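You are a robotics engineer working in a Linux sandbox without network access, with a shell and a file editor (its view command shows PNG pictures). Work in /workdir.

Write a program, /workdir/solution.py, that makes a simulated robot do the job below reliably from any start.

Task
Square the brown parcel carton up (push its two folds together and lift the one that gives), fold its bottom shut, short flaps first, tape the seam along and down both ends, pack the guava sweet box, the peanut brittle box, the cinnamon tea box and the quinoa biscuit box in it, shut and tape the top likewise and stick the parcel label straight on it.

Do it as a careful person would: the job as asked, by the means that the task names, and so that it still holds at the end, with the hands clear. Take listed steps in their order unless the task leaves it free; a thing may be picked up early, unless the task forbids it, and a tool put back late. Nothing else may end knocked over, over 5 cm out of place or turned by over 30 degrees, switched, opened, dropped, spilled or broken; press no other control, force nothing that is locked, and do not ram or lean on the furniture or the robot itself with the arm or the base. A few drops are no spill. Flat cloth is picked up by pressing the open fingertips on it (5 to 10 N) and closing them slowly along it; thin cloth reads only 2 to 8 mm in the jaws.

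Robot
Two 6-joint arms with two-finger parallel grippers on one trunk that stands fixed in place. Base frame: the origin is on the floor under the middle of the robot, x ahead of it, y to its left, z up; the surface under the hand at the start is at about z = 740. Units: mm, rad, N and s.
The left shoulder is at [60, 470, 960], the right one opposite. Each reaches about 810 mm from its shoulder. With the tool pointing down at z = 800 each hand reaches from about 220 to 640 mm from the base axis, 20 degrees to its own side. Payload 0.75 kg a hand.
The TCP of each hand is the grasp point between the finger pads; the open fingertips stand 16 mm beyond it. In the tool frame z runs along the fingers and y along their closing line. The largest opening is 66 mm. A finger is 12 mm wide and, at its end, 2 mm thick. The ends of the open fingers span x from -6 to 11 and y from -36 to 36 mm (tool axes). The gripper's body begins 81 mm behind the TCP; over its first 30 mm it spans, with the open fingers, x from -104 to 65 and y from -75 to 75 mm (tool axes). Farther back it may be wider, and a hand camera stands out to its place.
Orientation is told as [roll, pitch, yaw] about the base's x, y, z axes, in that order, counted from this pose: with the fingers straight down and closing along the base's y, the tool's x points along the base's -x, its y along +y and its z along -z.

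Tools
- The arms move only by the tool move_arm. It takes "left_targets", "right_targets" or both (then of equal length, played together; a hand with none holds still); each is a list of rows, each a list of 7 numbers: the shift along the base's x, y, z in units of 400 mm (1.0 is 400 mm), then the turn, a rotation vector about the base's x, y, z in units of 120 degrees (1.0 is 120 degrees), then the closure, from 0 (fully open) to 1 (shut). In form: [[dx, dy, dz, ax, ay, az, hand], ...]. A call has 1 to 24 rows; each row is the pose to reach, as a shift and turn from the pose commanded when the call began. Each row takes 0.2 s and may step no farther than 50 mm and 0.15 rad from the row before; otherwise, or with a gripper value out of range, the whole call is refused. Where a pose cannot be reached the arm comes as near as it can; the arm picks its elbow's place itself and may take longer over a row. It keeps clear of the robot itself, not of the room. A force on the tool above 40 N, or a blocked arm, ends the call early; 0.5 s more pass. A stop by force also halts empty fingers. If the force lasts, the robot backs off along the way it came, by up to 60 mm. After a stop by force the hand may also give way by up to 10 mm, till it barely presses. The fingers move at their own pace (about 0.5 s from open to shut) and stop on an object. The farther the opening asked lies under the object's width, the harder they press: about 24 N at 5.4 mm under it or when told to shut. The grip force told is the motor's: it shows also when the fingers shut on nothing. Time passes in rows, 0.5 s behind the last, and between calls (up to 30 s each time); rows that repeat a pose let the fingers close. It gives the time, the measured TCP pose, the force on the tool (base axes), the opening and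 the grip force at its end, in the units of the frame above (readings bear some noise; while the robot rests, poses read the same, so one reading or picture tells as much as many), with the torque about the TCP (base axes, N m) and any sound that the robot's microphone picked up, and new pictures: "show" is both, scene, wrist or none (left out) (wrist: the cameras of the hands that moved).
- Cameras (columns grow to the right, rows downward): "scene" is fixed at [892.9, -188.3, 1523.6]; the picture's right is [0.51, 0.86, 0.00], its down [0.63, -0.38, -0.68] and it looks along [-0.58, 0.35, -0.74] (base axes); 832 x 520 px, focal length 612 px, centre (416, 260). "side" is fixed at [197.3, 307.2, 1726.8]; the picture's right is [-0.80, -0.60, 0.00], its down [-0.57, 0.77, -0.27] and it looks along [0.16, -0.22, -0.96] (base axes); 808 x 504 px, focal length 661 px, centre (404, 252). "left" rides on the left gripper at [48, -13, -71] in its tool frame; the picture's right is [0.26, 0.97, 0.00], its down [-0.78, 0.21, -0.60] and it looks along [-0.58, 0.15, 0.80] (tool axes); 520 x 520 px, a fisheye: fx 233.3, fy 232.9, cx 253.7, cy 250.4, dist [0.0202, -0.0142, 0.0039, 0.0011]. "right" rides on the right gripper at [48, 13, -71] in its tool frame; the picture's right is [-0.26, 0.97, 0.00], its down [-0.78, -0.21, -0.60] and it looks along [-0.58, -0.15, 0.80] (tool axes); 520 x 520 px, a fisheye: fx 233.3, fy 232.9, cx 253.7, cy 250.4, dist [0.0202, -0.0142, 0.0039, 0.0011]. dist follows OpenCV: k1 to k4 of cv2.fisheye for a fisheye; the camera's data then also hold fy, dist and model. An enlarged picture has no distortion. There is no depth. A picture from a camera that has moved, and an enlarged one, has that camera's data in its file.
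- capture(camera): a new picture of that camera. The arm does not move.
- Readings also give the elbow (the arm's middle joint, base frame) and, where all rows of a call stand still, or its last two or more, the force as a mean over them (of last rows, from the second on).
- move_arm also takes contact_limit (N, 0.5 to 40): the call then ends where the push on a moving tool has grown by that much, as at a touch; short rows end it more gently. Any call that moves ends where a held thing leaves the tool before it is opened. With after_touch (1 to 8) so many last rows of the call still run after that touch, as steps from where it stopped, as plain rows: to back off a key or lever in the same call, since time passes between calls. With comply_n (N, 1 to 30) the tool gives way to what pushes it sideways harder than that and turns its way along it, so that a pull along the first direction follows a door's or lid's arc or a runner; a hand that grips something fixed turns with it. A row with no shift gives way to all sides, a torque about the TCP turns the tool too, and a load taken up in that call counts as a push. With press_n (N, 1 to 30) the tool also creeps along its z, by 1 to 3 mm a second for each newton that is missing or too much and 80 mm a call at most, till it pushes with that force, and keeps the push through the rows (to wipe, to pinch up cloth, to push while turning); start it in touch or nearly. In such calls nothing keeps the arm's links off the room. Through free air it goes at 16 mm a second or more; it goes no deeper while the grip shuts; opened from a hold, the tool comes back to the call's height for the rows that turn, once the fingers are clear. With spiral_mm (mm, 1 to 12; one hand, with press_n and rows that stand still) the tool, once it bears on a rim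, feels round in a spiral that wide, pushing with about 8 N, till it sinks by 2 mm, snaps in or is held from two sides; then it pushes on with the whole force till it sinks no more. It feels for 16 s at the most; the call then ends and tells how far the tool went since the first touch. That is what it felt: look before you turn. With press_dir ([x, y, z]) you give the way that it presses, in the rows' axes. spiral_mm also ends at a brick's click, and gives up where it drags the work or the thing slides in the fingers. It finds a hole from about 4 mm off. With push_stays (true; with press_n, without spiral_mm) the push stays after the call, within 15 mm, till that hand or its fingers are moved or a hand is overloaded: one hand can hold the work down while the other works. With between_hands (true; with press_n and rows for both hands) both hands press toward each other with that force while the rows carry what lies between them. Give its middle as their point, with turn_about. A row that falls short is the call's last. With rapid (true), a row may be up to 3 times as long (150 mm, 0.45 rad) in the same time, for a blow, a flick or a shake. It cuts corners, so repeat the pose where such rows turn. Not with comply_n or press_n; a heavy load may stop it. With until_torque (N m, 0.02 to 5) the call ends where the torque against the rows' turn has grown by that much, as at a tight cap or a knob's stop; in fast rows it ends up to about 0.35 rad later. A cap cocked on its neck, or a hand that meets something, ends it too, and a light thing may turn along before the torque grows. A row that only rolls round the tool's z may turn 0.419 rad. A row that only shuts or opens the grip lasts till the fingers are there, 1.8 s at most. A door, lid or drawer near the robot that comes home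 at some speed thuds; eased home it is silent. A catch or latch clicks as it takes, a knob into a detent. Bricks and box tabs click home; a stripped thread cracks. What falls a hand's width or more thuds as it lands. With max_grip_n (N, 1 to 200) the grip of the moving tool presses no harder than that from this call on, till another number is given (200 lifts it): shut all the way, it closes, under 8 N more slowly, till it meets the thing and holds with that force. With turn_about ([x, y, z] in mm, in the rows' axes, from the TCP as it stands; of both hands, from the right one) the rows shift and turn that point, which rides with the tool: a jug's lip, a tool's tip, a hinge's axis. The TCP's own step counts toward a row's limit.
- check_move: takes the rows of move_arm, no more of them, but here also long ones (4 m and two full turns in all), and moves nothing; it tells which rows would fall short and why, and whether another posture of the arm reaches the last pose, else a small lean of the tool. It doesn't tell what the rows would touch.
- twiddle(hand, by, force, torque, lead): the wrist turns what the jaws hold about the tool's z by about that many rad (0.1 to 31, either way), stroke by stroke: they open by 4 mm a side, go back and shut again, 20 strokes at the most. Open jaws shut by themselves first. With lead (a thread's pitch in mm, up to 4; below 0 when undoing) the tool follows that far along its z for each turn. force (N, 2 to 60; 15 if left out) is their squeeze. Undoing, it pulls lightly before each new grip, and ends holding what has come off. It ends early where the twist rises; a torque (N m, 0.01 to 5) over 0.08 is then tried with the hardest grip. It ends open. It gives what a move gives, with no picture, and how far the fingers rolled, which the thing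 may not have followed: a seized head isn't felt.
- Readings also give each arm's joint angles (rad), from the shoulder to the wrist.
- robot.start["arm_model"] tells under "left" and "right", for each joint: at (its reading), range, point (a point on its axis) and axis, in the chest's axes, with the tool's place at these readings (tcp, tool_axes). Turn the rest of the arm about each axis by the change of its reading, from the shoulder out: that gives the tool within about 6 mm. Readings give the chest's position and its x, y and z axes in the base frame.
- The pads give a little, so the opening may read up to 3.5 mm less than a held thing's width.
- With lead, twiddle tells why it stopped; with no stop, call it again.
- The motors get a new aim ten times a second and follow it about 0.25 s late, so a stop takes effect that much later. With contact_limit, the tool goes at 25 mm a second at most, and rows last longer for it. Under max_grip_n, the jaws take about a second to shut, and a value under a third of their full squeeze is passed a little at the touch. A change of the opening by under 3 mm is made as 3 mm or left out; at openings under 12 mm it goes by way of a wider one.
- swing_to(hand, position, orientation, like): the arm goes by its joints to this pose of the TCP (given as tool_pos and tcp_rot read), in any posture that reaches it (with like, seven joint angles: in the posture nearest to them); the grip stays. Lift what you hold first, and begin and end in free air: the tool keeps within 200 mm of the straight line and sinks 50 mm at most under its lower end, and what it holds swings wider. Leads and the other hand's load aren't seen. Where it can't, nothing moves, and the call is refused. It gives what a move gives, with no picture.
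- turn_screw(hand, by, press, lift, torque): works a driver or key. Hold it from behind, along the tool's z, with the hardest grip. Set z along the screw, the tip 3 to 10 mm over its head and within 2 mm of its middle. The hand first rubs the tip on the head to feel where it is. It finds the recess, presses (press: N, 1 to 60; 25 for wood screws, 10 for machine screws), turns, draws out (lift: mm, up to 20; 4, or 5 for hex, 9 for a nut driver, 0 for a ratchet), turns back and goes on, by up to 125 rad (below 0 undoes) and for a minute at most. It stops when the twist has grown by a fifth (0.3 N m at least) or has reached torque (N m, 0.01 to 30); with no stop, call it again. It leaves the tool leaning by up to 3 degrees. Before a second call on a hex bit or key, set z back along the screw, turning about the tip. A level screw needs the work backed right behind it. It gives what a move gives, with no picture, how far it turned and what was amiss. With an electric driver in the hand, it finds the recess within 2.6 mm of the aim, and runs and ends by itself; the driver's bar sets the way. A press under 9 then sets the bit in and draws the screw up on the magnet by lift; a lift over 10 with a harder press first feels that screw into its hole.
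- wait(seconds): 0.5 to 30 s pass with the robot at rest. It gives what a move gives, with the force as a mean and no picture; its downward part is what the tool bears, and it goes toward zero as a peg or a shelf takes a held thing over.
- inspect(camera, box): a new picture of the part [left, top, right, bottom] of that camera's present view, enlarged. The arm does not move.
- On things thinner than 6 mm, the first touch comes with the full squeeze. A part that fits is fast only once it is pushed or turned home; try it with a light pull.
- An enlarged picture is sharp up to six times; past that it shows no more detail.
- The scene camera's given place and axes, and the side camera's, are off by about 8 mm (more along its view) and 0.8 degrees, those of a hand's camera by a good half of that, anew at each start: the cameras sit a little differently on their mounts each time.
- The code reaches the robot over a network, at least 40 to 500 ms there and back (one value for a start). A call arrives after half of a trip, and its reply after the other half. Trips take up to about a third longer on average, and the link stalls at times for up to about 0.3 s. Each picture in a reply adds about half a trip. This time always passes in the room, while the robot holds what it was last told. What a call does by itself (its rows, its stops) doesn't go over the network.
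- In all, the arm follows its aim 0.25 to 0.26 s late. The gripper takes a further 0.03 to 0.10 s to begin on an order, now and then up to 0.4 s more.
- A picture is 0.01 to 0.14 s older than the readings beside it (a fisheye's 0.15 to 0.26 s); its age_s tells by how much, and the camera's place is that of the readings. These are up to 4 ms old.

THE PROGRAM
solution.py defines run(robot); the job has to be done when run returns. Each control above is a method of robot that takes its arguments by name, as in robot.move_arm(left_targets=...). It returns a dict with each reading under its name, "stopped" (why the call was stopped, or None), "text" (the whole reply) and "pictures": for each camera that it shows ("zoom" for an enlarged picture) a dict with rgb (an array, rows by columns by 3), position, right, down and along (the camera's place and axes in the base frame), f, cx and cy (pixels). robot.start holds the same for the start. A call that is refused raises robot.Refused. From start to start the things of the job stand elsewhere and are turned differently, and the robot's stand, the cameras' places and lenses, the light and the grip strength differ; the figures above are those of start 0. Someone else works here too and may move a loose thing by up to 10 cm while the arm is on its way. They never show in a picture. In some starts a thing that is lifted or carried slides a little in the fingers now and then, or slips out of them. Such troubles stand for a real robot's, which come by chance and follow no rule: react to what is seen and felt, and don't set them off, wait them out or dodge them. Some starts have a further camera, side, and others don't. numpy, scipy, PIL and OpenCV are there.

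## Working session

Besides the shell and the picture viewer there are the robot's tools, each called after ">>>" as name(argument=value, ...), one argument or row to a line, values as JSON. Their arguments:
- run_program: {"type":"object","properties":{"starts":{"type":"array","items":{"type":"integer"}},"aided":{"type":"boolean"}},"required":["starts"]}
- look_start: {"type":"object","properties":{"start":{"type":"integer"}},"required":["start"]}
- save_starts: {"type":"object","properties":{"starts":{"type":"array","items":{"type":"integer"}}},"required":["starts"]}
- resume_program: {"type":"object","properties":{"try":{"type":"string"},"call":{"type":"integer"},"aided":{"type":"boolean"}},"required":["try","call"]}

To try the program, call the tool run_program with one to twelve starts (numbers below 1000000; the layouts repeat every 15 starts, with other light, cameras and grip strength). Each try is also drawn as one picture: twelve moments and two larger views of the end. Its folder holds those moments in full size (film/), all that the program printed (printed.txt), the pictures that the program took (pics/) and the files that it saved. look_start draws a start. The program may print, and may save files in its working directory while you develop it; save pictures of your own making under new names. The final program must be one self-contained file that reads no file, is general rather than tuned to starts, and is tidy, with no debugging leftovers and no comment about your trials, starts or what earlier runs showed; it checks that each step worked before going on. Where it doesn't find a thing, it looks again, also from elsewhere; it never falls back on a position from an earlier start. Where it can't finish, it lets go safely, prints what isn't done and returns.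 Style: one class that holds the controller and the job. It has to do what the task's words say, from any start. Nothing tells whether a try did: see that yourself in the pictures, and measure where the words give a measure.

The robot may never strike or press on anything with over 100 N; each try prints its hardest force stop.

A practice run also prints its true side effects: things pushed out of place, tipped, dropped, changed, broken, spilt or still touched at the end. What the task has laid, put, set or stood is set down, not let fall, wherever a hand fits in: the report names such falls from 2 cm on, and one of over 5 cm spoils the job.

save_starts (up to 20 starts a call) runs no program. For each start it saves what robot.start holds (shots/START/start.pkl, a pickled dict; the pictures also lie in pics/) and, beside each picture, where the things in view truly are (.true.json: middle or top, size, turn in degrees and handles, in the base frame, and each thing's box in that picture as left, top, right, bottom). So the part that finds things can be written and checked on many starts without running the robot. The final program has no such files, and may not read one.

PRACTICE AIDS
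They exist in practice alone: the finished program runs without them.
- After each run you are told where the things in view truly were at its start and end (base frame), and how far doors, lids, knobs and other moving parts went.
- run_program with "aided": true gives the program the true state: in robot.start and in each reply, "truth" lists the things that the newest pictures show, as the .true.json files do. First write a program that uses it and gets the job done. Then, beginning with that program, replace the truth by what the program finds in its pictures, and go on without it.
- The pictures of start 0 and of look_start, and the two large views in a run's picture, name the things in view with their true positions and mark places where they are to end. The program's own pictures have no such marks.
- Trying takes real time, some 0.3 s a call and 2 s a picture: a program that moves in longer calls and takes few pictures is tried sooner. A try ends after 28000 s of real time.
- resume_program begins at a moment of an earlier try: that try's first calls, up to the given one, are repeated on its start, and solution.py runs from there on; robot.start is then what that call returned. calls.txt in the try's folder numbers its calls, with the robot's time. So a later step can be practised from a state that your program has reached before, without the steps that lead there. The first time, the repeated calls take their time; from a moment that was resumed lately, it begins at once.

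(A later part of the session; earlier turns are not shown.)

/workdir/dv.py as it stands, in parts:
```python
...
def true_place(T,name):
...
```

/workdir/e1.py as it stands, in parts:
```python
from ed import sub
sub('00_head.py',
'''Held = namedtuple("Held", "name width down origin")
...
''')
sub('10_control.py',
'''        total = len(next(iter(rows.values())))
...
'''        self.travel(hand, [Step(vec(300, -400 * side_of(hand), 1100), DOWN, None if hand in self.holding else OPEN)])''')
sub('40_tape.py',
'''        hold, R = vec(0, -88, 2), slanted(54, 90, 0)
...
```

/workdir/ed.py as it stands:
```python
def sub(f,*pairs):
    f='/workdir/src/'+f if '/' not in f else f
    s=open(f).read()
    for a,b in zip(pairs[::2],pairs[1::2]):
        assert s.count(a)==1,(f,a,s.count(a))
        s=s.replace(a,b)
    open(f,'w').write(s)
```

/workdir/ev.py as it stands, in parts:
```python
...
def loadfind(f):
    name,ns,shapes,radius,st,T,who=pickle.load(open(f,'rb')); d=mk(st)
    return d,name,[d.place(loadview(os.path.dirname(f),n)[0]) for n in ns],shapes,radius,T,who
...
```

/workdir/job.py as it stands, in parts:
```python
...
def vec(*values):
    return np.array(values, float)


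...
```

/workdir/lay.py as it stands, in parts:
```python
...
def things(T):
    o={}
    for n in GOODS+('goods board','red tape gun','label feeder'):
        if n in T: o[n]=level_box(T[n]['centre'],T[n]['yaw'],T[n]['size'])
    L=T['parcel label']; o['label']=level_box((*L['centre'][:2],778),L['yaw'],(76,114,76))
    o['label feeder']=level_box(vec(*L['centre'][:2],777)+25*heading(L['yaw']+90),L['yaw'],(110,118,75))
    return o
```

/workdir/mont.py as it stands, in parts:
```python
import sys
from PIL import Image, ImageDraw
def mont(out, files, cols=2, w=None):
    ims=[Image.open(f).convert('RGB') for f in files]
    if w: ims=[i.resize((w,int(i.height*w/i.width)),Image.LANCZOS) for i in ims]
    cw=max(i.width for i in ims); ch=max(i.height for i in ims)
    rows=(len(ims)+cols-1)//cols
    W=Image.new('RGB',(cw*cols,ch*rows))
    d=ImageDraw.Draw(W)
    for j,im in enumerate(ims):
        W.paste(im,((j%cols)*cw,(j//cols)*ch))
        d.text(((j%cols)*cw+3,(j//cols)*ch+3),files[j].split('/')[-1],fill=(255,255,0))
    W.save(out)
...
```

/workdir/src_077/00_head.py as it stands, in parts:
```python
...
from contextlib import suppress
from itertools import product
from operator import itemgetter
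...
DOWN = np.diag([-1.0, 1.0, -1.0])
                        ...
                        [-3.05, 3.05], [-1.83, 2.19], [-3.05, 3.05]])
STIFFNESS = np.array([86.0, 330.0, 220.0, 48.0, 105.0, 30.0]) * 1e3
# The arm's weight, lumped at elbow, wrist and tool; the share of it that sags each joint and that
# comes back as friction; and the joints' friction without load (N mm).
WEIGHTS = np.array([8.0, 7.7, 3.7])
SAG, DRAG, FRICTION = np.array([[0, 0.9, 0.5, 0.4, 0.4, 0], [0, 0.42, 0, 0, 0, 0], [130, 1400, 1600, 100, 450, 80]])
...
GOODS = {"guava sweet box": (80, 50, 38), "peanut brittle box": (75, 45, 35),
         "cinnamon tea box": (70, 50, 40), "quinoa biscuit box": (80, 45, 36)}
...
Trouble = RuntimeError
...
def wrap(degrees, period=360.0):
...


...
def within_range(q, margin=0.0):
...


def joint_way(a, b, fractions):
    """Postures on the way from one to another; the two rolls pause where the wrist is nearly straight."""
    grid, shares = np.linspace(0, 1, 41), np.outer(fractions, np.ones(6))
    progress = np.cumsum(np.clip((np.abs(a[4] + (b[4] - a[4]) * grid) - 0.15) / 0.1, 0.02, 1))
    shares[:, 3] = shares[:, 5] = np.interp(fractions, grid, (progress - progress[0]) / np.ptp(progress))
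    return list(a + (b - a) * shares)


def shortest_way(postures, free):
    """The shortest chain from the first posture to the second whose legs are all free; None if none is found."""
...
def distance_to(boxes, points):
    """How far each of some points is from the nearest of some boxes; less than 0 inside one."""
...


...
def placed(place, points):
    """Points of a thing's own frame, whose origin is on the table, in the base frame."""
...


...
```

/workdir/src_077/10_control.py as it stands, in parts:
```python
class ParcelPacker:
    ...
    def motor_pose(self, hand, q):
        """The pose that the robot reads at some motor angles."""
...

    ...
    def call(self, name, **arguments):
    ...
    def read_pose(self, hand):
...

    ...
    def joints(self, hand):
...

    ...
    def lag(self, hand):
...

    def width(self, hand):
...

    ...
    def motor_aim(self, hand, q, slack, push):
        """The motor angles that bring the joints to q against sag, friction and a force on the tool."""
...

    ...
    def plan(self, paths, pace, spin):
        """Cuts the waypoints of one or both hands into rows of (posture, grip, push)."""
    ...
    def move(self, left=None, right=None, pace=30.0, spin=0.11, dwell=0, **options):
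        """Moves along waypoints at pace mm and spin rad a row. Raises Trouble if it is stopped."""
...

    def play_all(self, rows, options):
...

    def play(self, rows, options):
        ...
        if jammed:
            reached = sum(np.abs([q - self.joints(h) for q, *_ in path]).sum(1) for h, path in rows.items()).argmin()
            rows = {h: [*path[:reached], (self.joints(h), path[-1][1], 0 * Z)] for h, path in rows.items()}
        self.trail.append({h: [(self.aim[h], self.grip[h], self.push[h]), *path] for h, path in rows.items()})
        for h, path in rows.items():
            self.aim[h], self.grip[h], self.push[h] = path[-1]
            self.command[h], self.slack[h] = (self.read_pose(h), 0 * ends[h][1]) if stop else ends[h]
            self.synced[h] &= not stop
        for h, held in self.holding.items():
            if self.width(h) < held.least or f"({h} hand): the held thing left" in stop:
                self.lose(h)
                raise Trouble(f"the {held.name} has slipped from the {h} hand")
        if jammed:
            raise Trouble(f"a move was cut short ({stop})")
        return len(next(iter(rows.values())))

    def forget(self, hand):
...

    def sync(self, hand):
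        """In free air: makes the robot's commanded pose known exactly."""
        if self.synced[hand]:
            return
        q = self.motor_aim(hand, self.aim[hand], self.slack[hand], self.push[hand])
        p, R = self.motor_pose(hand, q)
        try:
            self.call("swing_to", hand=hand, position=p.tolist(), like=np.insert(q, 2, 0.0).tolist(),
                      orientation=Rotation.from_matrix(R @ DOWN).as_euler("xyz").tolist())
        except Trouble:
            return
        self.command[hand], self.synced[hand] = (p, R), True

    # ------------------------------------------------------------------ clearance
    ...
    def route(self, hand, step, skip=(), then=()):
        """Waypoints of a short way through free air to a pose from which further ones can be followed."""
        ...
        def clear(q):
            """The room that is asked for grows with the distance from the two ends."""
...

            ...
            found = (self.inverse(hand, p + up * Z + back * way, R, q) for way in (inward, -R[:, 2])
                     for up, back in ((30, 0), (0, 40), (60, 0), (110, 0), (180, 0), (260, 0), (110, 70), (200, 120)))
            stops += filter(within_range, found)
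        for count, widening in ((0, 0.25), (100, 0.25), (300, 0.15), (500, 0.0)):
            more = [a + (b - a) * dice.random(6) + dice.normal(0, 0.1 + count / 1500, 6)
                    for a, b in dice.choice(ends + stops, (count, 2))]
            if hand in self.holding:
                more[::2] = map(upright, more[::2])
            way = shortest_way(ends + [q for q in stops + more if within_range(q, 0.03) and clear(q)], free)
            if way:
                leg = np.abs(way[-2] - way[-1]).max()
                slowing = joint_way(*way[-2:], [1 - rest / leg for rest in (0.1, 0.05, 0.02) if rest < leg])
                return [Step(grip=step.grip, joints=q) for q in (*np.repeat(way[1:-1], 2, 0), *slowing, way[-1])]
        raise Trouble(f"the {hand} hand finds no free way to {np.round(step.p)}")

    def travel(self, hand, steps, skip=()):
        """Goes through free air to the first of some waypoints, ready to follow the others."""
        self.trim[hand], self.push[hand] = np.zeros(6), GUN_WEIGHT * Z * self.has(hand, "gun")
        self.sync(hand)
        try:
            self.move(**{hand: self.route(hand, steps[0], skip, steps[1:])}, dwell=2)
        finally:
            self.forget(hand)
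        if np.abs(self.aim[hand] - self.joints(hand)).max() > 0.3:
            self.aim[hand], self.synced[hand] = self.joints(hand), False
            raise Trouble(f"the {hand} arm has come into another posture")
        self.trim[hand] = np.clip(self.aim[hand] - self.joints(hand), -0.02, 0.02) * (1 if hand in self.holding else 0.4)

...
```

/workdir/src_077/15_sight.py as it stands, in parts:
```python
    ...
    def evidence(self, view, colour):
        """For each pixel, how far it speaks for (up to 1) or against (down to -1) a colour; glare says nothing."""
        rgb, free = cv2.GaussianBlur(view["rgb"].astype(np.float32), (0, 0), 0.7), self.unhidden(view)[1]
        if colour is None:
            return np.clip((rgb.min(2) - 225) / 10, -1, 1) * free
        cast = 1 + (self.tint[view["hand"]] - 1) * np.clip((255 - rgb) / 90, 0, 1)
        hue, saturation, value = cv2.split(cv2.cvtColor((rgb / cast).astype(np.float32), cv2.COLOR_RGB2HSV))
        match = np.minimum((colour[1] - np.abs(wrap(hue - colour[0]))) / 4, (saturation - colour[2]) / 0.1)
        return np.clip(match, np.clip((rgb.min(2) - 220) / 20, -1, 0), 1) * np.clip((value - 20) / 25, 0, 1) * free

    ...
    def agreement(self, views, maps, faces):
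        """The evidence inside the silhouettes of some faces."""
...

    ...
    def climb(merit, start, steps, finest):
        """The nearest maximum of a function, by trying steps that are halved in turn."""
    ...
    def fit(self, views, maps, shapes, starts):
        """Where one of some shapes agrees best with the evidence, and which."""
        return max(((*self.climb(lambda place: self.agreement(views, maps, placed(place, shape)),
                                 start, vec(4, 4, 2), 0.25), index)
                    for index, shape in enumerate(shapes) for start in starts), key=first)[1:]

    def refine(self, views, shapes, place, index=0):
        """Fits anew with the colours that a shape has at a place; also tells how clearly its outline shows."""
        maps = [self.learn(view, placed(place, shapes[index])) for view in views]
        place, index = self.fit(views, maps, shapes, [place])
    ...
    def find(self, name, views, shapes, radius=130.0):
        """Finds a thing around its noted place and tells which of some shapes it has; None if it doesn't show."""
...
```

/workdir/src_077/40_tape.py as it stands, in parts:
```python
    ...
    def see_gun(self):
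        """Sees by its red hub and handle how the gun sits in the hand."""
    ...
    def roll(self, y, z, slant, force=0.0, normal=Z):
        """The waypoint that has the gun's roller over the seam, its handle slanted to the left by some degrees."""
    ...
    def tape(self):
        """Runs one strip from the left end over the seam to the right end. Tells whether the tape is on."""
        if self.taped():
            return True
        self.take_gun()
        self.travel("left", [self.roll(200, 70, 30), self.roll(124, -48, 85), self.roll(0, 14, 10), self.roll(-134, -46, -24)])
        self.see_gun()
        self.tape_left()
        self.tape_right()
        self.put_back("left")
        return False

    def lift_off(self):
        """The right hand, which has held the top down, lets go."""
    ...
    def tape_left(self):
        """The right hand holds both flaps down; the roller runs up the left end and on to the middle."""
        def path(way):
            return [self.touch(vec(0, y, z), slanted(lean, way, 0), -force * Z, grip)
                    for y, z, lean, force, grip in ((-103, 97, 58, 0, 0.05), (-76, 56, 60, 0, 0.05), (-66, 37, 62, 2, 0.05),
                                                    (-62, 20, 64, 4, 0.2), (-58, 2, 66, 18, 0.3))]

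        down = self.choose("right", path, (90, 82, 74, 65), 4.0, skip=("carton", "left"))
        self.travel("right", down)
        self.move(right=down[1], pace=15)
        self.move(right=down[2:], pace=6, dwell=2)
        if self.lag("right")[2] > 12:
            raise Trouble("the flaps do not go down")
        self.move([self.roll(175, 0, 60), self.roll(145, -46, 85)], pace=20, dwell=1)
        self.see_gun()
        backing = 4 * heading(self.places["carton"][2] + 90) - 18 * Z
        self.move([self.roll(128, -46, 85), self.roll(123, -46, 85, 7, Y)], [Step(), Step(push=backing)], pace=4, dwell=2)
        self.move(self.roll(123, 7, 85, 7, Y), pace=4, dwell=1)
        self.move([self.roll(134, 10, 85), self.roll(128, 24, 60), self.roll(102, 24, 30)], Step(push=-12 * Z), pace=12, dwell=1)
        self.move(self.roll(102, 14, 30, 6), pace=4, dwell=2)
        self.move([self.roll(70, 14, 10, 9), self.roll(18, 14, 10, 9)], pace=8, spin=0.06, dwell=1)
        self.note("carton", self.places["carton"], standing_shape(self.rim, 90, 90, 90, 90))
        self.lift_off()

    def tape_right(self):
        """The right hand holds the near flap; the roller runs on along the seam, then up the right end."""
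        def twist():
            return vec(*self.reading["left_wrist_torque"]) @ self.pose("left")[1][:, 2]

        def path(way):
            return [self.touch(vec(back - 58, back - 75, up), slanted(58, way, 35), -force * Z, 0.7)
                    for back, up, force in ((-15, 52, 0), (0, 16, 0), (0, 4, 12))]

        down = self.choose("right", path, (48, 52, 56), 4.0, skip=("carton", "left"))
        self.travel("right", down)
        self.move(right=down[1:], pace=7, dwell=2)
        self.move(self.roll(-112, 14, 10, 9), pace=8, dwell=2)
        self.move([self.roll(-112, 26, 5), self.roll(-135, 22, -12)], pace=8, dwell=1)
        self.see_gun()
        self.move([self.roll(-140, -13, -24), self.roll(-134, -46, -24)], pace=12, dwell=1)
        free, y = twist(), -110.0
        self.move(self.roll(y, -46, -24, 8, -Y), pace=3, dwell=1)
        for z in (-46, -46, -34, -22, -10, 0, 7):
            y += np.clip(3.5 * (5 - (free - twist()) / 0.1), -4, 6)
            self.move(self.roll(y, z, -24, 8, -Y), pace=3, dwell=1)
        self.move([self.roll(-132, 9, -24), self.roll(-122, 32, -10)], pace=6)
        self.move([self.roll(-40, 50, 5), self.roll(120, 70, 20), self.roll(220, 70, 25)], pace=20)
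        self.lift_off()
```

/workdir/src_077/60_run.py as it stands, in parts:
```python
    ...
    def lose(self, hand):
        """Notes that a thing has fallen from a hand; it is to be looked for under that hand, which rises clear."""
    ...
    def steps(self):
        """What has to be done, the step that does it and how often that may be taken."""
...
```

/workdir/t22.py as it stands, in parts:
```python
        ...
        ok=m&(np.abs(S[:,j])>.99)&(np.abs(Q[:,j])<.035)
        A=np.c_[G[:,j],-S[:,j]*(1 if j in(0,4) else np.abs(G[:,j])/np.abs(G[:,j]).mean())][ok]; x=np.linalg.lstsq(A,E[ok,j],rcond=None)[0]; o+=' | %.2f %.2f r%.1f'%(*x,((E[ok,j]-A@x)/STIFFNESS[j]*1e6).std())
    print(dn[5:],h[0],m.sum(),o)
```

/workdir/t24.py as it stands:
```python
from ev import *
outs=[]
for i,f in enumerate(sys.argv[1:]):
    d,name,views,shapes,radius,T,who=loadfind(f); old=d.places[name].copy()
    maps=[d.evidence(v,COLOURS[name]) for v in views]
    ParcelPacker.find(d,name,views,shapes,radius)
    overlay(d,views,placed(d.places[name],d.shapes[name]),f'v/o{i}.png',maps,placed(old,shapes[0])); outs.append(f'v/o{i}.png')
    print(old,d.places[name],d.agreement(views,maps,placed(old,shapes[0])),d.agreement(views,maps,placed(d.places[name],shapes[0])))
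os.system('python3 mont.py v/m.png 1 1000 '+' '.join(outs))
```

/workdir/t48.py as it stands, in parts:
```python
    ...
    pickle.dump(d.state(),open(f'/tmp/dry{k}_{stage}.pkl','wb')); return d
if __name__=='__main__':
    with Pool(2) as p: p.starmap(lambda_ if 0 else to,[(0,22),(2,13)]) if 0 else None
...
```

View /workdir/v/m.png

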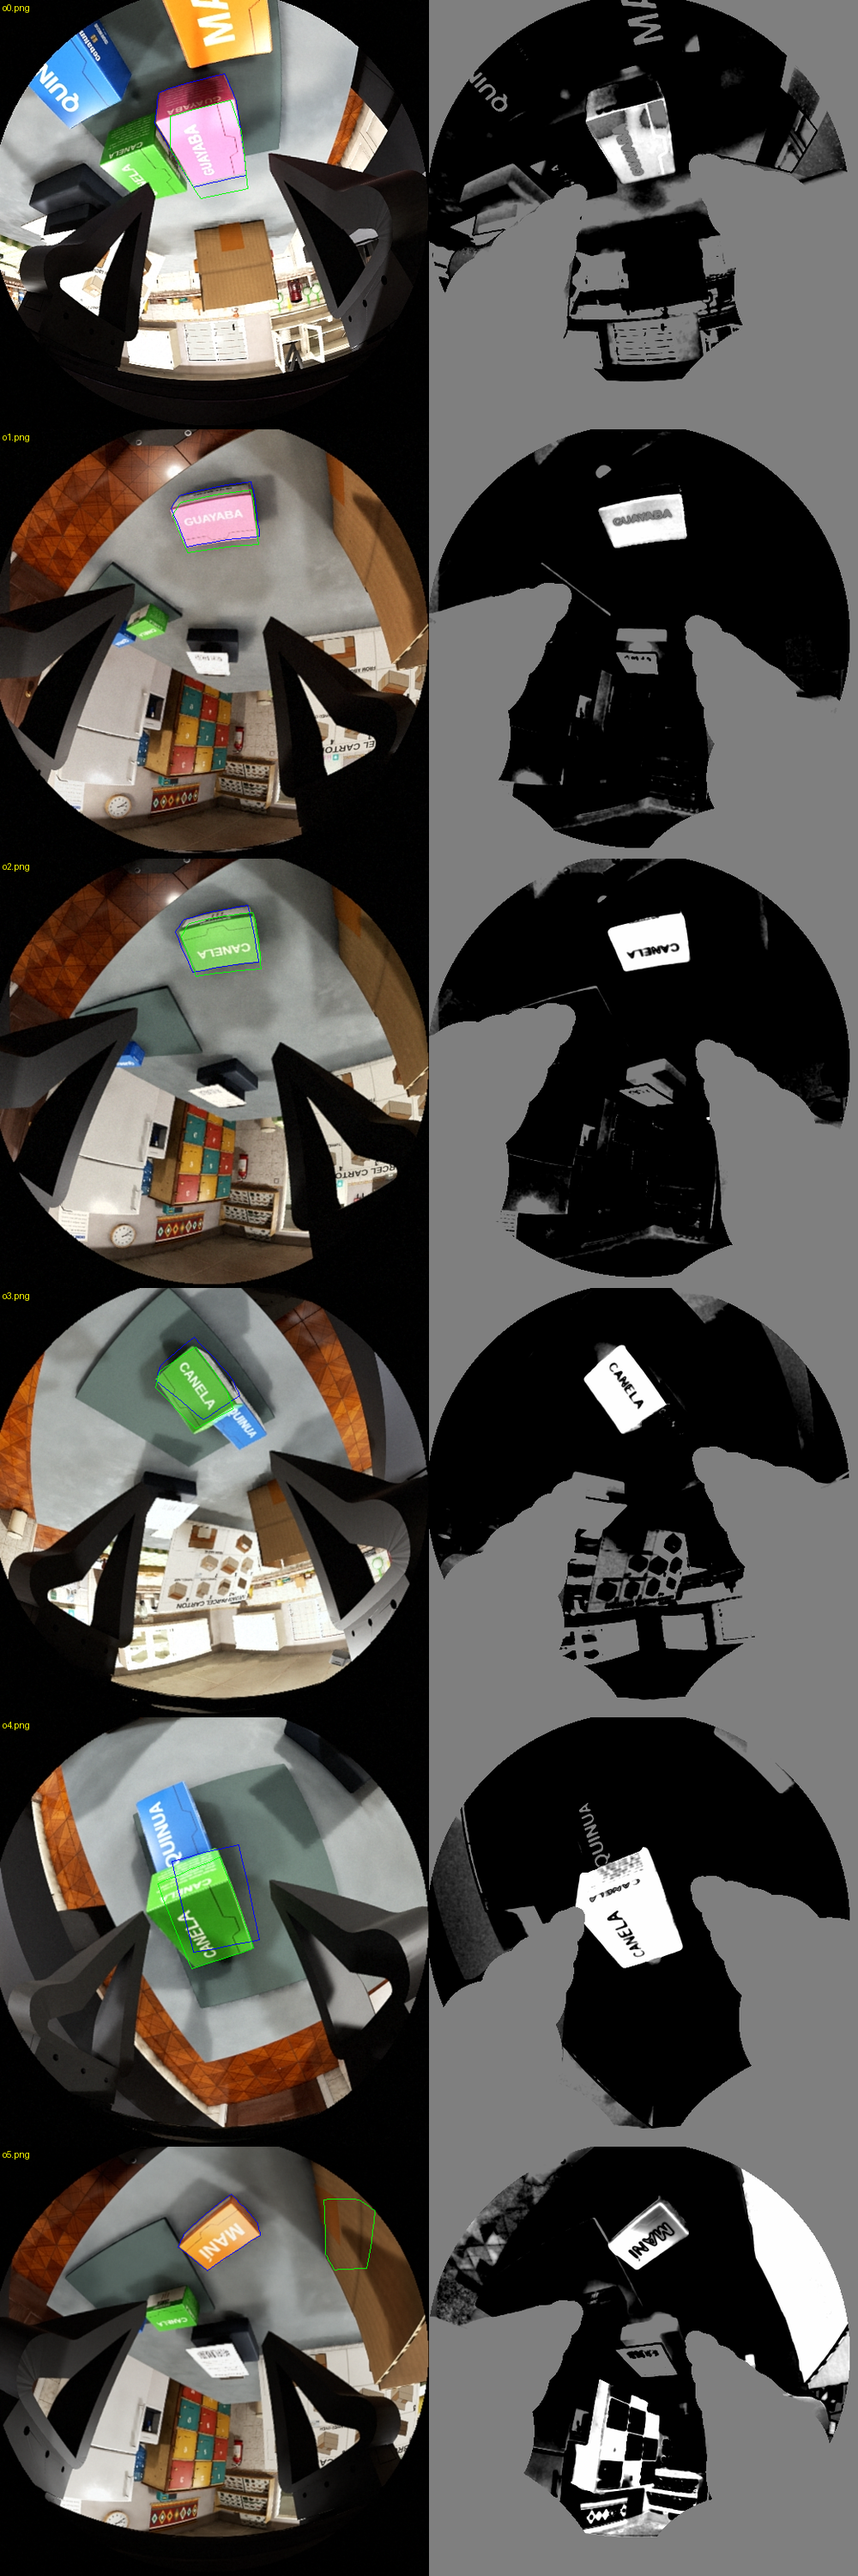

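```bash
cd /workdir; for d in runs/07[57]_start*; do grep "held thing left\|has slipped" $d/log.txt | while read n rest; do echo "$d $n $(echo $rest | cut -c1-60) :: $(awk -v n=$n '$1==n' $d/moves.txt | cut -c1-110)"; done; done; sed -n '/== 14 /,/== 15/p' runs/077_start40/log.txt | cut -c1-150
```

```text
runs/075_start16 435 !! stopped in row 19 (left hand): the held thing left the to :: 435 travel 655 | l [-46.1 345.8 -69.5] lag [2.6 2.3 3.3] F [ 0.8  0.2 -1.1] w 0.0 
runs/075_start16 435 TROUBLE the gun has slipped from the left hand [('tape', 133 :: 435 travel 655 | l [-46.1 345.8 -69.5] lag [2.6 2.3 3.3] F [ 0.8  0.2 -1.1] w 0.0 
runs/075_start16 497 !! stopped in row 10 (left hand): the held thing left the to :: 497 travel 655 heard: thud | l [-12.6 313.9 108.3] lag [ 3.2 -1.1 10.7] F [-0.1  0.3  0.6] w 0.0 
runs/075_start16 497 TROUBLE the gun has slipped from the left hand [('tape', 133 :: 497 travel 655 heard: thud | l [-12.6 313.9 108.3] lag [ 3.2 -1.1 10.7] F [-0.1  0.3  0.6] w 0.0 
runs/075_start22 406 !! stopped in row 5 (left hand): the held thing left the too :: 406 travel 655 | l [ -24.6 -246.6   71.8] lag [ 10.5  -9.4 -24.4] F [ 2.5 -2.8  1.7] w 31.8 
runs/075_start22 406 TROUBLE the guava sweet box has slipped from the left hand [ :: 406 travel 655 | l [ -24.6 -246.6   71.8] lag [ 10.5  -9.4 -24.4] F [ 2.5 -2.8  1.7] w 31.8 
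runs/075_start22 515 !! stopped in row 5 (right hand): the held thing left the to :: 515 travel 655 | r [  14.2 -362.7  -12.9] lag [ -2.6 -16.1   0. ] F [1.1 1.4 0. ] w 15.4 
runs/075_start22 515 TROUBLE the quinoa biscuit box has slipped from the right ha :: 515 travel 655 | r [  14.2 -362.7  -12.9] lag [ -2.6 -16.1   0. ] F [1.1 1.4 0. ] w 15.4 
runs/075_start22 686 !! stopped in row 15 (left hand): the held thing left the to :: 686 travel 655 | l [-60.  291.7   4. ] lag [2.1 1.7 1.1] F [-0.7  0.1  2.2] w 0.0 
runs/075_start22 686 TROUBLE the gun has slipped from the left hand [('tape', 133 :: 686 travel 655 | l [-60.  291.7   4. ] lag [2.1 1.7 1.1] F [-0.7  0.1  2.2] w 0.0 
runs/075_start25 481 !! stopped in row 9 (left hand): the held thing left the too :: 481 crease_short 1201 | l [ 35.4  97.7 -28.3] lag [ 0.2 -0.7  5.7] F [-4.1  1.5  6.6] w 29.6 
runs/077_start30 383 !! stopped in row 4 (right hand): the held thing left the to :: 383 carry 1506 384 lose 1686 | r [  -0.2 -505.9   95.8] lag [2.3 1.7 3.4] F [ 1.1  1.3 -3. ] w 0.6 
runs/077_start30 384 TROUBLE the peanut brittle box has slipped from the right ha :: 
runs/077_start30 572 !! stopped in row 9 (left hand): the held thing left the too :: 572 crease_short 1256 | l [ 34.7 -97.5 -32.4] lag [-0.4  0.9  1.6] F [-1.4  0.5  3.6] w 30.0 
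runs/077_start31 222 !! stopped in row 8 (left hand): the held thing left the too :: 222 take_gun 1365 223 lose 1686 | l [-33.3 342.5 -53.8] lag [3.1 2.6 3.4] F [-0.1  1.4 -1.7] w 0.0 
runs/077_start31 223 !! stopped in row 1 (left hand): the held thing left the too :: 
runs/077_start31 224 TROUBLE the gun has slipped from the left hand [('tape', 140 :: 224 lose 1686 | l [-32.6 341.5  27.3] lag [2.6 1.5 4. ] F [ 1.5  0.2 -3.5] w 0.0 
runs/077_start32 535 !! stopped in row 9 (left hand): the held thing left the too :: 535 crease_short 1256 | l [ 34.9 -96.8 -33.4] lag [-0.   1.6  0.7] F [ 0.  -0.5  2.4] w 30.3 
runs/077_start33 679 !! stopped in row 6 (left hand): the held thing left the too :: 679 travel 684 heard: thud 680 lose 1686 | l [-46.3 340.1 152. ] lag [0.8 1.1 5.1] F [-1.5 -2.  -2.5] w 0.0 
runs/077_start33 680 TROUBLE the gun has slipped from the left hand [('tape', 140 :: 
runs/077_start35 533 !! stopped in row 5 (right hand): the held thing left the to :: 533 travel 684 534 lose 1686 | r [  17.1 -358.9  102. ] lag [1.5 3.3 7.6] F [-0.1  0.1 -4. ] w 0.0 
runs/077_start35 534 TROUBLE the cinnamon tea box has slipped from the right hand :: 
runs/077_start35 733 !! stopped in row 7 (left hand): the held thing left the too :: 733 take_gun 1365 734 lose 1686 | l [-79.7 373.  101.4] lag [2.9 1.5 4.2] F [ 0.5  1.3 -3. ] w 0.0 
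runs/077_start35 734 TROUBLE the gun has slipped from the left hand [('tape', 140 :: 
runs/077_start40 588 !! stopped in row 6 (left hand): the held thing left the too :: 588 travel 684 589 lose 1686 | l [  23.8 -258.7  129.6] lag [ 0.4 -0.7  2.2] F [-0.9  1.2 -3. ] w 2.5 
runs/077_start40 589 TROUBLE the quinoa biscuit box has slipped from the left han :: 
runs/077_start40 605 !! stopped in row 4 (left hand): the held thing left the too :: 605 carry 1506 606 lose 1686 | l [   9.7 -297.2  101.6] lag [ 3.4 -2.2  9.9] F [ 1.5 -1.  -2.9] w 0.0 
runs/077_start40 606 TROUBLE the quinoa biscuit box has slipped from the left han :: 
runs/077_start40 826 !! stopped in row 18 (left hand): the held thing left the to :: 826 travel 684 heard: thud 827 lose 1686 | l [ 53.9 338.5 105.7] lag [2.6 2.7 6.4] F [ 0.8  1.  -1. ] w 0.0 
runs/077_start40 827 TROUBLE the gun has slipped from the left hand [('tape', 140 :: 
 552 == 14 pack the quinoa biscuit box t=1290/1484
 557   loca carton 0 [431.8 331.2 -15. ] moved [ 6.  -0.2 -1.4] err [ 1.3  1.  -0.1] q80 s91 wall 90/90 b:?,90,?,90 t:-0,-0,-2,-1
 560   loca quinoa 0 [ 510.8 -155.   -86. ] moved [ 0.  -1.  -0.6] err [ 0.8  0.  -1. ] q88 s93 
 564   conf quinoa 0 [ 510.2 -155.   -84.9] moved [-0.5  0.   1.1] err [0.2 0.  0.1] q90 s93 
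 577   loca carton 0 [432.  331.  -15.4] moved [ 0.2 -0.2 -0.4] err [ 1.6  0.7 -0.5] q79 s91 wall 90/90 b:?,90,?,90 t:-0,-0,-2,-1
 581   loca quinoa 0 [387.2  91.8  70.2] moved [2.2 1.8 0.2] err [ 1.2 -0.2  0.2] q89 s90 
 584   conf quinoa 0 [386.   89.2  69.9] moved [-1.2 -2.5 -0.4] err [ 0.  -2.8 -0.1] q92 s93 
 588 !! stopped in row 6 (left hand): the held thing left the tool; the commanded pose is now the measured one
 589 TROUBLE the quinoa biscuit box has slipped from the left hand [('<lambda>', 1751), ('pack', 1552), ('carry', 1507)]
 595   loca carton 0 [432.  331.8 -14.9] moved [0.  0.8 0.5] err [1.6 1.5 0. ] q80 s91 wall 90/90 b:?,90,?,90 t:-0,-0,-2,-1
 599   loca quinoa 0 [367.1  56.8  66.1] moved [-17.  -14.   -3.8] err [ 1.1 -0.2  0.1] q89 s90 
 602   conf quinoa 0 [366.1  55.   66. ] moved [-1.  -1.8 -0.1] err [ 0.1 -2.   0. ] q92 s93 
 605 !! stopped in row 4 (left hand): the held thing left the tool; the commanded pose is now the measured one
 606 TROUBLE the quinoa biscuit box has slipped from the left hand [('<lambda>', 1751), ('pack', 1552), ('carry', 1506)]
 612   loca carton 0 [432.  331.2 -15.2] moved [ 0.  -0.5 -0.4] err [ 1.6  1.  -0.4] q79 s91 wall 90/90 b:?,90,90,90 t:-0,-0,-2,-1
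 616   loca quinoa 0 [366.8  52.1  65.2] moved [ 7.  12.  -0.8] err [1.8 0.1 0.2] q90 s92 
 620   conf quinoa 0 [365.6  53.8  65.2] moved [-1.2  1.8  0. ] err [0.6 1.8 0.2] q92 s94 
 629   inside quinoa True 0.40 [ -2.7   2.9 183.8]
 629 == 15 fold the top's short flaps t=1465/1650
```

```bash
cd /workdir; ls runs/077_start36/find07*la.pkl runs/077_start32/find07*la.pkl; python3 t24.py runs/077_start32/find0726la.pkl runs/077_start36/find0748la.pkl runs/077_start36/find0759la.pkl; cat ed.py; cat dryall.sh; cat build.py
```

```text
runs/077_start32/find0722la.pkl
runs/077_start32/find0726la.pkl
runs/077_start32/find0735la.pkl
runs/077_start32/find0739la.pkl
runs/077_start36/find0744la.pkl
runs/077_start36/find0746la.pkl
runs/077_start36/find0748la.pkl
runs/077_start36/find0755la.pkl
runs/077_start36/find0759la.pkl
runs/077_start36/find0767la.pkl
runs/077_start36/find0771la.pkl
[536.5 -27.2  -1.8] [536.5 -27.2  -1.8] -5324.0 -5324.0
[534.  -77.   -0.8] [534.  -77.   -0.8] -5344.0 -5344.0
[531.5 -78.8  -0.6] [531.5 -78.8  -0.6] -5134.486016511917 -5134.486016511917
def sub(f,*pairs):
    f='/workdir/src/'+f if '/' not in f else f
    s=open(f).read()
    for a,b in zip(pairs[::2],pairs[1::2]):
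        assert s.count(a)==1,(f,a,s.count(a))
        s=s.replace(a,b)
    open(f,'w').write(s)
cd /workdir; python3 build.py && OMP_NUM_THREADS=1 python3 dry.py "$@" > /tmp/dry.txt; awk '/^---/{s=$3} /TROUBLE/{print s,$0} /END/{e=e" "s":"$4} END{print e}' /tmp/dry.txt | cut -c1-220
awk '/^---/{s=$3} /near/{k=$4" "$5" "$6" "$7" "$8; if(last[k]!=s){n[k]=n[k]" "s}; last[k]=s; if(!(k in m)||$3<m[k])m[k]=$3} END{for(k in n)print k,"min",m[k],"in",n[k]}' /tmp/dry.txt | sort
import glob,sys
s=''.join(open(f).read() for f in sorted(glob.glob('/workdir/src/*.py')))
open('/workdir/job.py','w').write(s)
```

View /workdir/v/m.png

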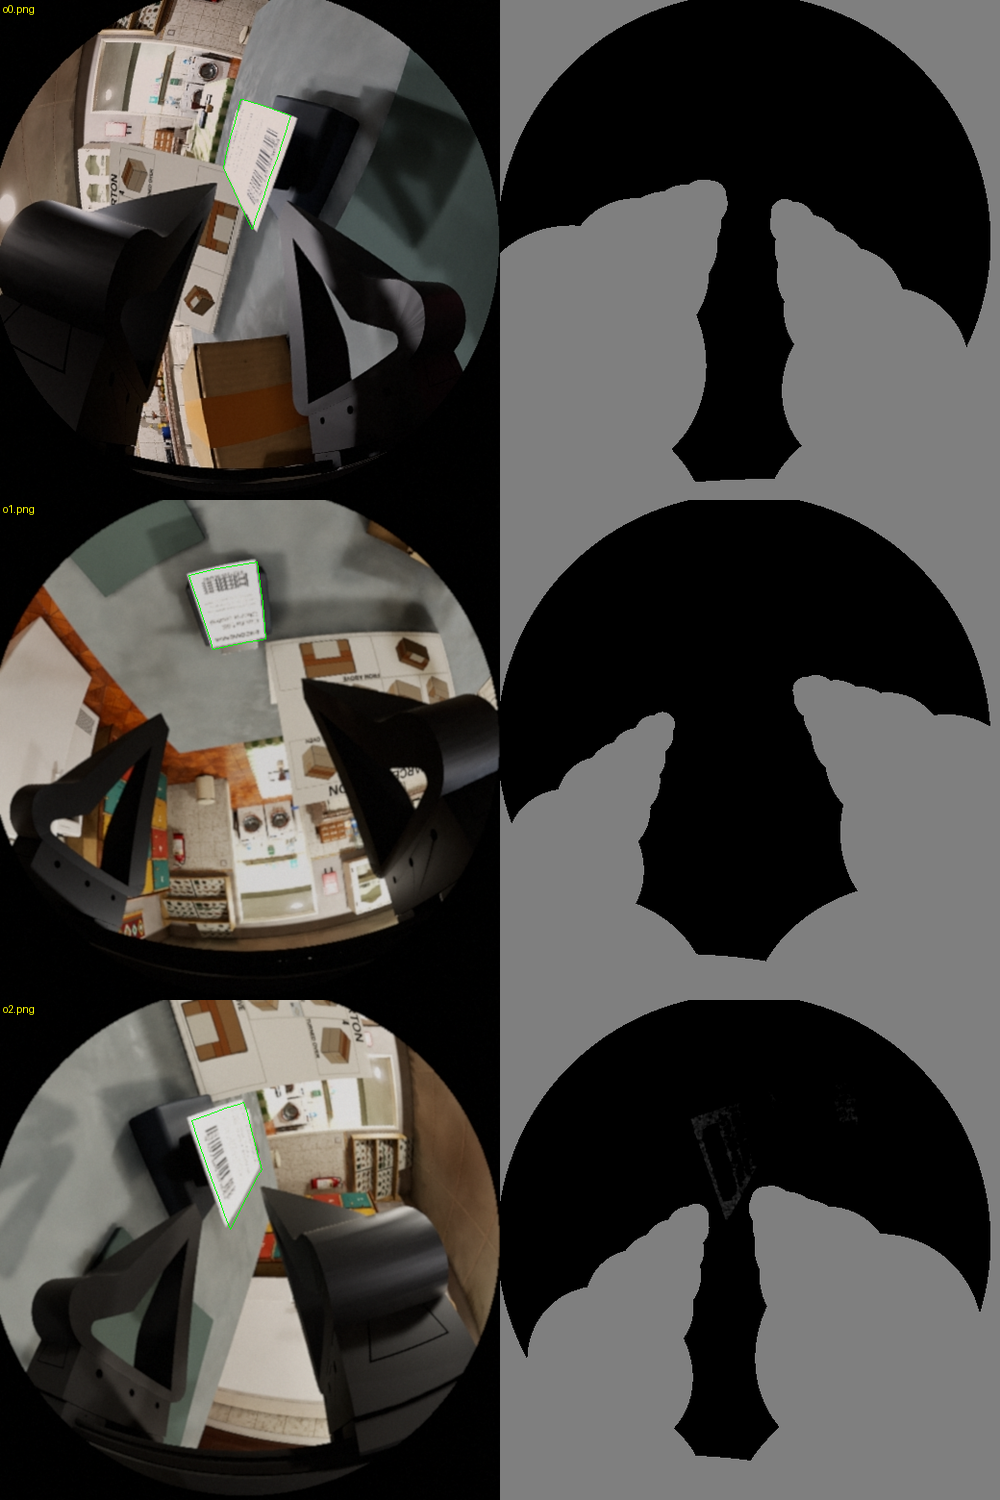

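```bash
cd /workdir
cat > /tmp/e.py <<'E'
from ed import sub
sub('00_head.py','''def joint_way(a, b, fractions):
    """Postures on the way from one to another; the two rolls pause where the wrist is nearly straight."""
    grid, shares = np.linspace(0, 1, 41), np.outer(fractions, np.ones(6))
    progress = np.cumsum(np.clip((np.abs(a[4] + (b[4] - a[4]) * grid) - 0.15) / 0.1, 0.02, 1))
    shares[:, 3] = shares[:, 5] = np.interp(fractions, grid, (progress - progress[0]) / np.ptp(progress))
    return list(a + (b - a) * shares)
''','''def joint_way(a, b, fractions):
    return [a + (b - a) * f for f in fractions]
''','from itertools import product','from itertools import groupby, product',
'''STIFFNESS = np''','''# Bent less than this, the wrist is so straight that poses no longer tell its two rolls apart.
LEAST_BEND = 0.15
STIFFNESS = np''')
sub('00_head.py','''# Bent less than this, the wrist is so straight that poses no longer tell its two rolls apart.
LEAST_BEND = 0.15
STIFFNESS = np.array([86.0, 330.0, 220.0, 48.0, 105.0, 30.0]) * 1e3
''','''STIFFNESS = np.array([86.0, 330.0, 220.0, 48.0, 105.0, 30.0]) * 1e3
# Bent less than this, the wrist is so straight that poses no longer tell its two rolls apart.
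LEAST_BEND = 0.15
''')
sub('10_control.py','''    def sync(self, hand):
        """In free air: makes the robot's commanded pose known exactly."""
        if self.synced[hand]:
            return
        q = self.motor_aim(hand, self.aim[hand], self.slack[hand], self.push[hand])
        p, R = self.motor_pose(hand, q)
        try:
            self.call("swing_to", hand=hand, position=p.tolist(), like=np.insert(q, 2, 0.0).tolist(),
                      orientation=Rotation.from_matrix(R @ DOWN).as_euler("xyz").tolist())
        except Trouble:
            return
        self.command[hand], self.synced[hand] = (p, R), True
''','''    def swing(self, hand, q):
        """In free air: goes to a posture close by, joint by joint."""
        slack = np.clip(self.slack[hand] + (q - self.aim[hand]) / 0.003, -1, 1)
        motors = self.motor_aim(hand, q, slack, self.push[hand])
        p, R = self.motor_pose(hand, motors)
        stop = self.call("swing_to", hand=hand, position=p.tolist(), like=np.insert(motors, 2, 0.0).tolist(),
                         orientation=Rotation.from_matrix(R @ DOWN).as_euler("xyz").tolist())["stopped"]
        self.aim[hand], self.command[hand] = (self.joints(hand), self.read_pose(hand)) if stop else (q, (p, R))
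        self.slack[hand], self.synced[hand] = slack, not stop
        self.check_holds(stop or "")
        if stop:
            raise Trouble(f"a swing was cut short ({stop})")

    def sync(self, hand):
        """In free air: makes the robot's commanded pose known exactly."""
        if not self.synced[hand]:
            self.swing(hand, self.aim[hand])
''','''        for h, held in self.holding.items():
            if self.width(h) < held.least or f"({h} hand): the held thing left" in stop:
                self.lose(h)
                raise Trouble(f"the {held.name} has slipped from the {h} hand")
        if jammed:
            raise Trouble(f"a move was cut short ({stop})")
        return len(next(iter(rows.values())))
''','''        self.check_holds(stop)
        if jammed:
            raise Trouble(f"a move was cut short ({stop})")
        return len(next(iter(rows.values())))

    def check_holds(self, stop):
        for h, held in self.holding.items():
            if self.width(h) < held.least or f"({h} hand): the held thing left" in stop:
                self.lose(h)
                raise Trouble(f"the {held.name} has slipped from the {h} hand")
''','''            way = shortest_way(ends + [q for q in stops + more if within_range(q, 0.03) and clear(q)], free)
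''','''            fit = [q for q in stops + more if within_range(q, 0.03) and abs(q[4]) > LEAST_BEND and clear(q)]
            way = shortest_way(ends + fit, free)
''','''        self.sync(hand)
        try:
            self.move(**{hand: self.route(hand, steps[0], skip, steps[1:])}, dwell=2)
        finally:
''','''        rows = self.plan({hand: self.route(hand, steps[0], skip, steps[1:])}, 30.0, 0.11)[hand]
        bends = [self.aim[hand][4], *(q[4] for q, *_ in rows)]
        straight = [min(pair) < LEAST_BEND and max(pair) > -LEAST_BEND for pair in zip(bends, bends[1:])]
        try:
            for by_joints, part in groupby(zip(straight + [False] * 2, rows + rows[-1:] * 2), key=first):
                part = [row for _, row in part]
                if by_joints:
                    self.swing(hand, part[-1][0])
                else:
                    self.sync(hand)
                    self.play_all({hand: part}, {})
        finally:
''')
sub('40_tape.py','''        self.tape_left()
        self.tape_right()
''','''        self.tape_right(self.tape_left())
''','''the roller runs up the left end and on to the middle."""''','''the roller runs up the left end and on to the middle.
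        Tells the height at which it runs."""''','''        self.move(self.roll(102, 14, 30, 6), pace=4, dwell=2)
        self.move([self.roll(70, 14, 10, 9), self.roll(18, 14, 10, 9)], pace=8, spin=0.06, dwell=1)
''','''        self.see_gun()
        self.move(self.roll(100, 14, 30, 7), pace=4, dwell=2)
        height = 13 + np.clip(self.lag("left")[2], -6, 6)
        self.move([self.roll(y, height, slant, 8) for y, slant in ((100, 30), (70, 18), (18, 18))], pace=8, spin=0.06, dwell=1)
''','''        self.lift_off()

    def tape_right(self):''','''        self.lift_off()
        return height

    def tape_right(self, height):''','''        self.move(self.roll(-112, 14, 10, 9), pace=8, dwell=2)
        self.move([self.roll(-112, 26, 5), self.roll(-135, 22, -12)], pace=8, dwell=1)
''','''        self.move([self.roll(-90, height, 18, 8), self.roll(-120, height, 18, 8)], pace=6, dwell=2)
        self.move([self.roll(-124, 26, 10), self.roll(-135, 22, -12)], pace=8, dwell=1)
''')
sub('15_sight.py','''            return np.clip((rgb.min(2) - 225) / 10, -1, 1) * free
''','''            white = max(215.0, np.percentile(rgb.min(2)[free], 99.7))
            return np.clip((rgb.min(2) - white + 30) / 10, -1, 1) * free
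''')
E
python3 /tmp/e.py; python3 build.py; cat > t54.py <<'E'
"""re-evaluates recorded finds: python3 t54.py kinds runs"""
from ev import *
from multiprocessing import Pool
def one(f):
    d,name,views,shapes,radius,T,who=loadfind(f); t=true_place(T,name)
    if t is None: return None
    if name in GOODS and (distance_to(d.things['carton'],placed(t,50*Z))<0 or T[name]['centre'][2]>772): return None
    t0=time.time(); i=ParcelPacker.find(d,name,views,shapes,radius); e=d.places[name]-t; e[2]=wrap(e[2],180)
    return f[5:],who,i,e,d.quality,d.share,time.time()-t0
if __name__=='__main__':
    fs=sorted(f for k in sys.argv[1].split(',') for r in sys.argv[2].split(',') for f in glob.glob(f'runs/{r}*/find????{k}.pkl'))
    fs=[f for f in fs if int(f[-10:-6])>31 or os.environ.get('SURVEY')]
    with Pool(2) as p: R=[r for r in p.map(one,fs) if r]
    pickle.dump(R,open('/tmp/R.pkl','wb'))
    for who in sorted({r[1] for r in R}):
        E=np.array([r[3] for r in R if r[1]==who and r[2] is not None]); D=np.linalg.norm(E[:,:2],axis=1)
        print(who,len(E),'lost',sum(r[1]==who and r[2] is None for r in R),'xy 50/90/99',np.percentile(D,(50,90,99)),'yaw',np.percentile(np.abs(E[:,2]),(50,90,99)),'t %.2f'%np.mean([r[6] for r in R if r[1]==who]))
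    for r in sorted(R,key=lambda r:-np.linalg.norm(r[3][:2])-99*(r[2] is None))[:int(os.environ.get('N',14))]: print(*r[:4],'%.2f %.2f'%r[4:6])
E
OMP_NUM_THREADS=1 python3 t54.py gu,pe,ci,qu 077,075 2>&1 | tail -30
```

```text
carry 49 lost 1 xy 50/90/99 [ 1.1 24.9 26.2] yaw [0.2 0.9 1.6] t 0.15
confirm 157 lost 0 xy 50/90/99 [ 1.4  3.8 33.7] yaw [0.2 0.8 1.4] t 0.15
locate 230 lost 5 xy 50/90/99 [ 1.4  5.9 37.8] yaw [0.5 1.9 3.9] t 0.15
survey 2 lost 0 xy 50/90/99 [1.1 1.1 1.1] yaw [0.4 0.5 0.5] t 3.05
075_start16/find0515gu.pkl locate None [-21.8 229.2  74. ] 0.00 0.00
075_start16/find0517gu.pkl locate None [-21.8 229.2  74. ] 0.44 0.00
077_start31/find0400pe.pkl locate None [ 56.2 137.2  66.6] 0.31 0.95
077_start31/find0402pe.pkl locate None [ 56.2 137.2  66.6] 0.27 0.88
077_start31/find0404pe.pkl locate None [ 56.2 137.2  66.6] 0.22 0.95
075_start17/find0535ci.pkl carry None [83.8 38.5 -0.4] 0.39 0.68
077_start31/find0397pe.pkl locate 0 [ 56.2 137.2  66.6] 0.45 0.96
077_start33/find0699gu.pkl locate 0 [-60.6   2.9 -25.5] 0.49 0.78
075_start16/find0519gu.pkl locate 0 [-12.8 -35.8  -4. ] 0.61 0.48
075_start16/find0541gu.pkl locate 0 [-32.1 -18.6  -2. ] 0.78 0.83
077_start40/find0847gu.pkl locate 0 [-33.1  15.5  -2. ] 0.80 0.93
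077_start40/find0858gu.pkl locate 0 [-29.   21.8  -1.4] 0.80 0.90
075_start16/find0530gu.pkl locate 0 [-31.1 -18.6  -2.5] 0.81 0.82
077_start40/find0860gu.pkl locate 0 [-29.5  20.8  -2.1] 0.83 0.92
```

```bash
cd /workdir; sed -i "s/    if t is None: return None/    if t is None or (name=='gun')!=bool(os.environ.get('GUN')): return None/" t54.py; OMP_NUM_THREADS=1 python3 t54.py gu,pe,ci,qu 077,075 2>&1 | tail -30
cat > /tmp/e.py <<'E'
from ed import sub
sub('15_sight.py','''        """Where one of some shapes agrees best with the evidence, and which."""
        return max(((*self.climb(lambda place: self.agreement(views, maps, placed(place, shape)),
                                 start, vec(4, 4, 2), 0.25), index)
                    for index, shape in enumerate(shapes) for start in starts), key=first)[1:]
''','''        """Where one of some shapes agrees best with the evidence, and which.
        A plain block's top counts threefold, since its sides may be shaded or printed otherwise."""
        def merit(faces):
            return self.agreement(views, maps, faces) + (2 * self.agreement(views, maps, faces[-1:]) if len(faces) == 6 else 0)

        return max(((*self.climb(lambda place: merit(placed(place, shape)), start, vec(4, 4, 2), 0.25), index)
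                    for index, shape in enumerate(shapes) for start in starts), key=first)[1:]
''')
E
python3 /tmp/e.py; python3 build.py; OMP_NUM_THREADS=1 python3 t54.py gu,pe,ci,qu 077,075 2>&1 | tail -30
```

```text
carry 49 lost 1 xy 50/90/99 [ 1.1 24.9 26.2] yaw [0.2 0.9 1.6] t 0.14
confirm 76 lost 0 xy 50/90/99 [ 1.3  4.9 25.8] yaw [0.2 1.  2.5] t 0.15
locate 128 lost 3 xy 50/90/99 [ 1.4  5.8 12.7] yaw [0.6 2.  3.5] t 0.14
survey 2 lost 0 xy 50/90/99 [1.1 1.1 1.1] yaw [0.4 0.5 0.5] t 2.77
077_start31/find0400pe.pkl locate None [ 56.2 137.2  66.6] 0.31 0.95
077_start31/find0402pe.pkl locate None [ 56.2 137.2  66.6] 0.27 0.88
077_start31/find0404pe.pkl locate None [ 56.2 137.2  66.6] 0.22 0.95
075_start17/find0535ci.pkl carry None [83.8 38.5 -0.4] 0.39 0.68
077_start31/find0397pe.pkl locate 0 [ 56.2 137.2  66.6] 0.45 0.96
075_start15/find0386gu.pkl carry 0 [ 1.2 26.2 -0.1] 0.60 0.81
075_start15/find0392gu.pkl carry 0 [ 1.8 26.  -0.2] 0.57 0.82
077_start30/find0329gu.pkl confirm 0 [ 0.8 26.  -0.8] 0.61 0.72
077_start30/find0339gu.pkl confirm 0 [ 0.5 25.8 -0.9] 0.56 0.79
075_start15/find0416gu.pkl carry 0 [ 1.8 25.5 -1.1] 0.61 0.82
075_start15/find0398gu.pkl carry 0 [ 2.8 25.2 -1.9] 0.59 0.82
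075_start15/find0404gu.pkl carry 0 [ 1.5 25.2  0.4] 0.56 0.82
075_start15/find0410gu.pkl carry 0 [ 1.2 24.8  0.9] 0.54 0.81
075_start24/find0032pe.pkl locate 0 [ 9.  9. -3.] 0.57 0.30
carry 50 lost 0 xy 50/90/99 [1.2 3.1 4.1] yaw [0.2 1.2 2. ] t 0.17
confirm 75 lost 1 xy 50/90/99 [1.3 4.  8. ] yaw [0.2 1.  1.4] t 0.17
locate 127 lost 4 xy 50/90/99 [1.5 3.1 6.9] yaw [0.5 1.2 2.4] t 0.17
survey 2 lost 0 xy 50/90/99 [0.7 0.7 0.7] yaw [0.5 0.6 0.6] t 4.82
077_start31/find0400pe.pkl locate None [ 56.2 137.2  66.6] 0.29 0.95
077_start31/find0402pe.pkl locate None [ 56.2 137.2  66.6] 0.44 0.87
077_start31/find0404pe.pkl locate None [ 56.2 137.2  66.6] 0.37 0.93
077_start38/find0418ci.pkl confirm None [64.5  8.   1.8] 0.35 0.76
077_start31/find0397pe.pkl locate None [-1.  1.  0.] 0.25 0.95
077_start31/find0415ci.pkl confirm 0 [-3.8 -8.   0.8] 0.46 0.88
077_start36/find0496qu.pkl confirm 0 [7.8 0.  1.4] 0.87 0.91
077_start36/find0398pe.pkl confirm 0 [ 7.5 -0.5  1.1] 0.93 0.87
077_start36/find0442ci.pkl confirm 0 [7.5 0.  1.2] 0.89 0.94
077_start36/find0344gu.pkl confirm 0 [ 7.2 -0.5  1.4] 0.87 0.97
077_start38/find0426ci.pkl locate 0 [-2.8 -6.5  0.5] 0.59 0.74
077_start36/find0493qu.pkl locate 0 [7.  0.  1.6] 0.64 0.71
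077_start36/find0395pe.pkl locate 0 [ 6.5 -1.5  0.5] 0.64 0.64
077_start36/find0439ci.pkl locate 0 [ 6.5 -1.   0.8] 0.67 0.73
```

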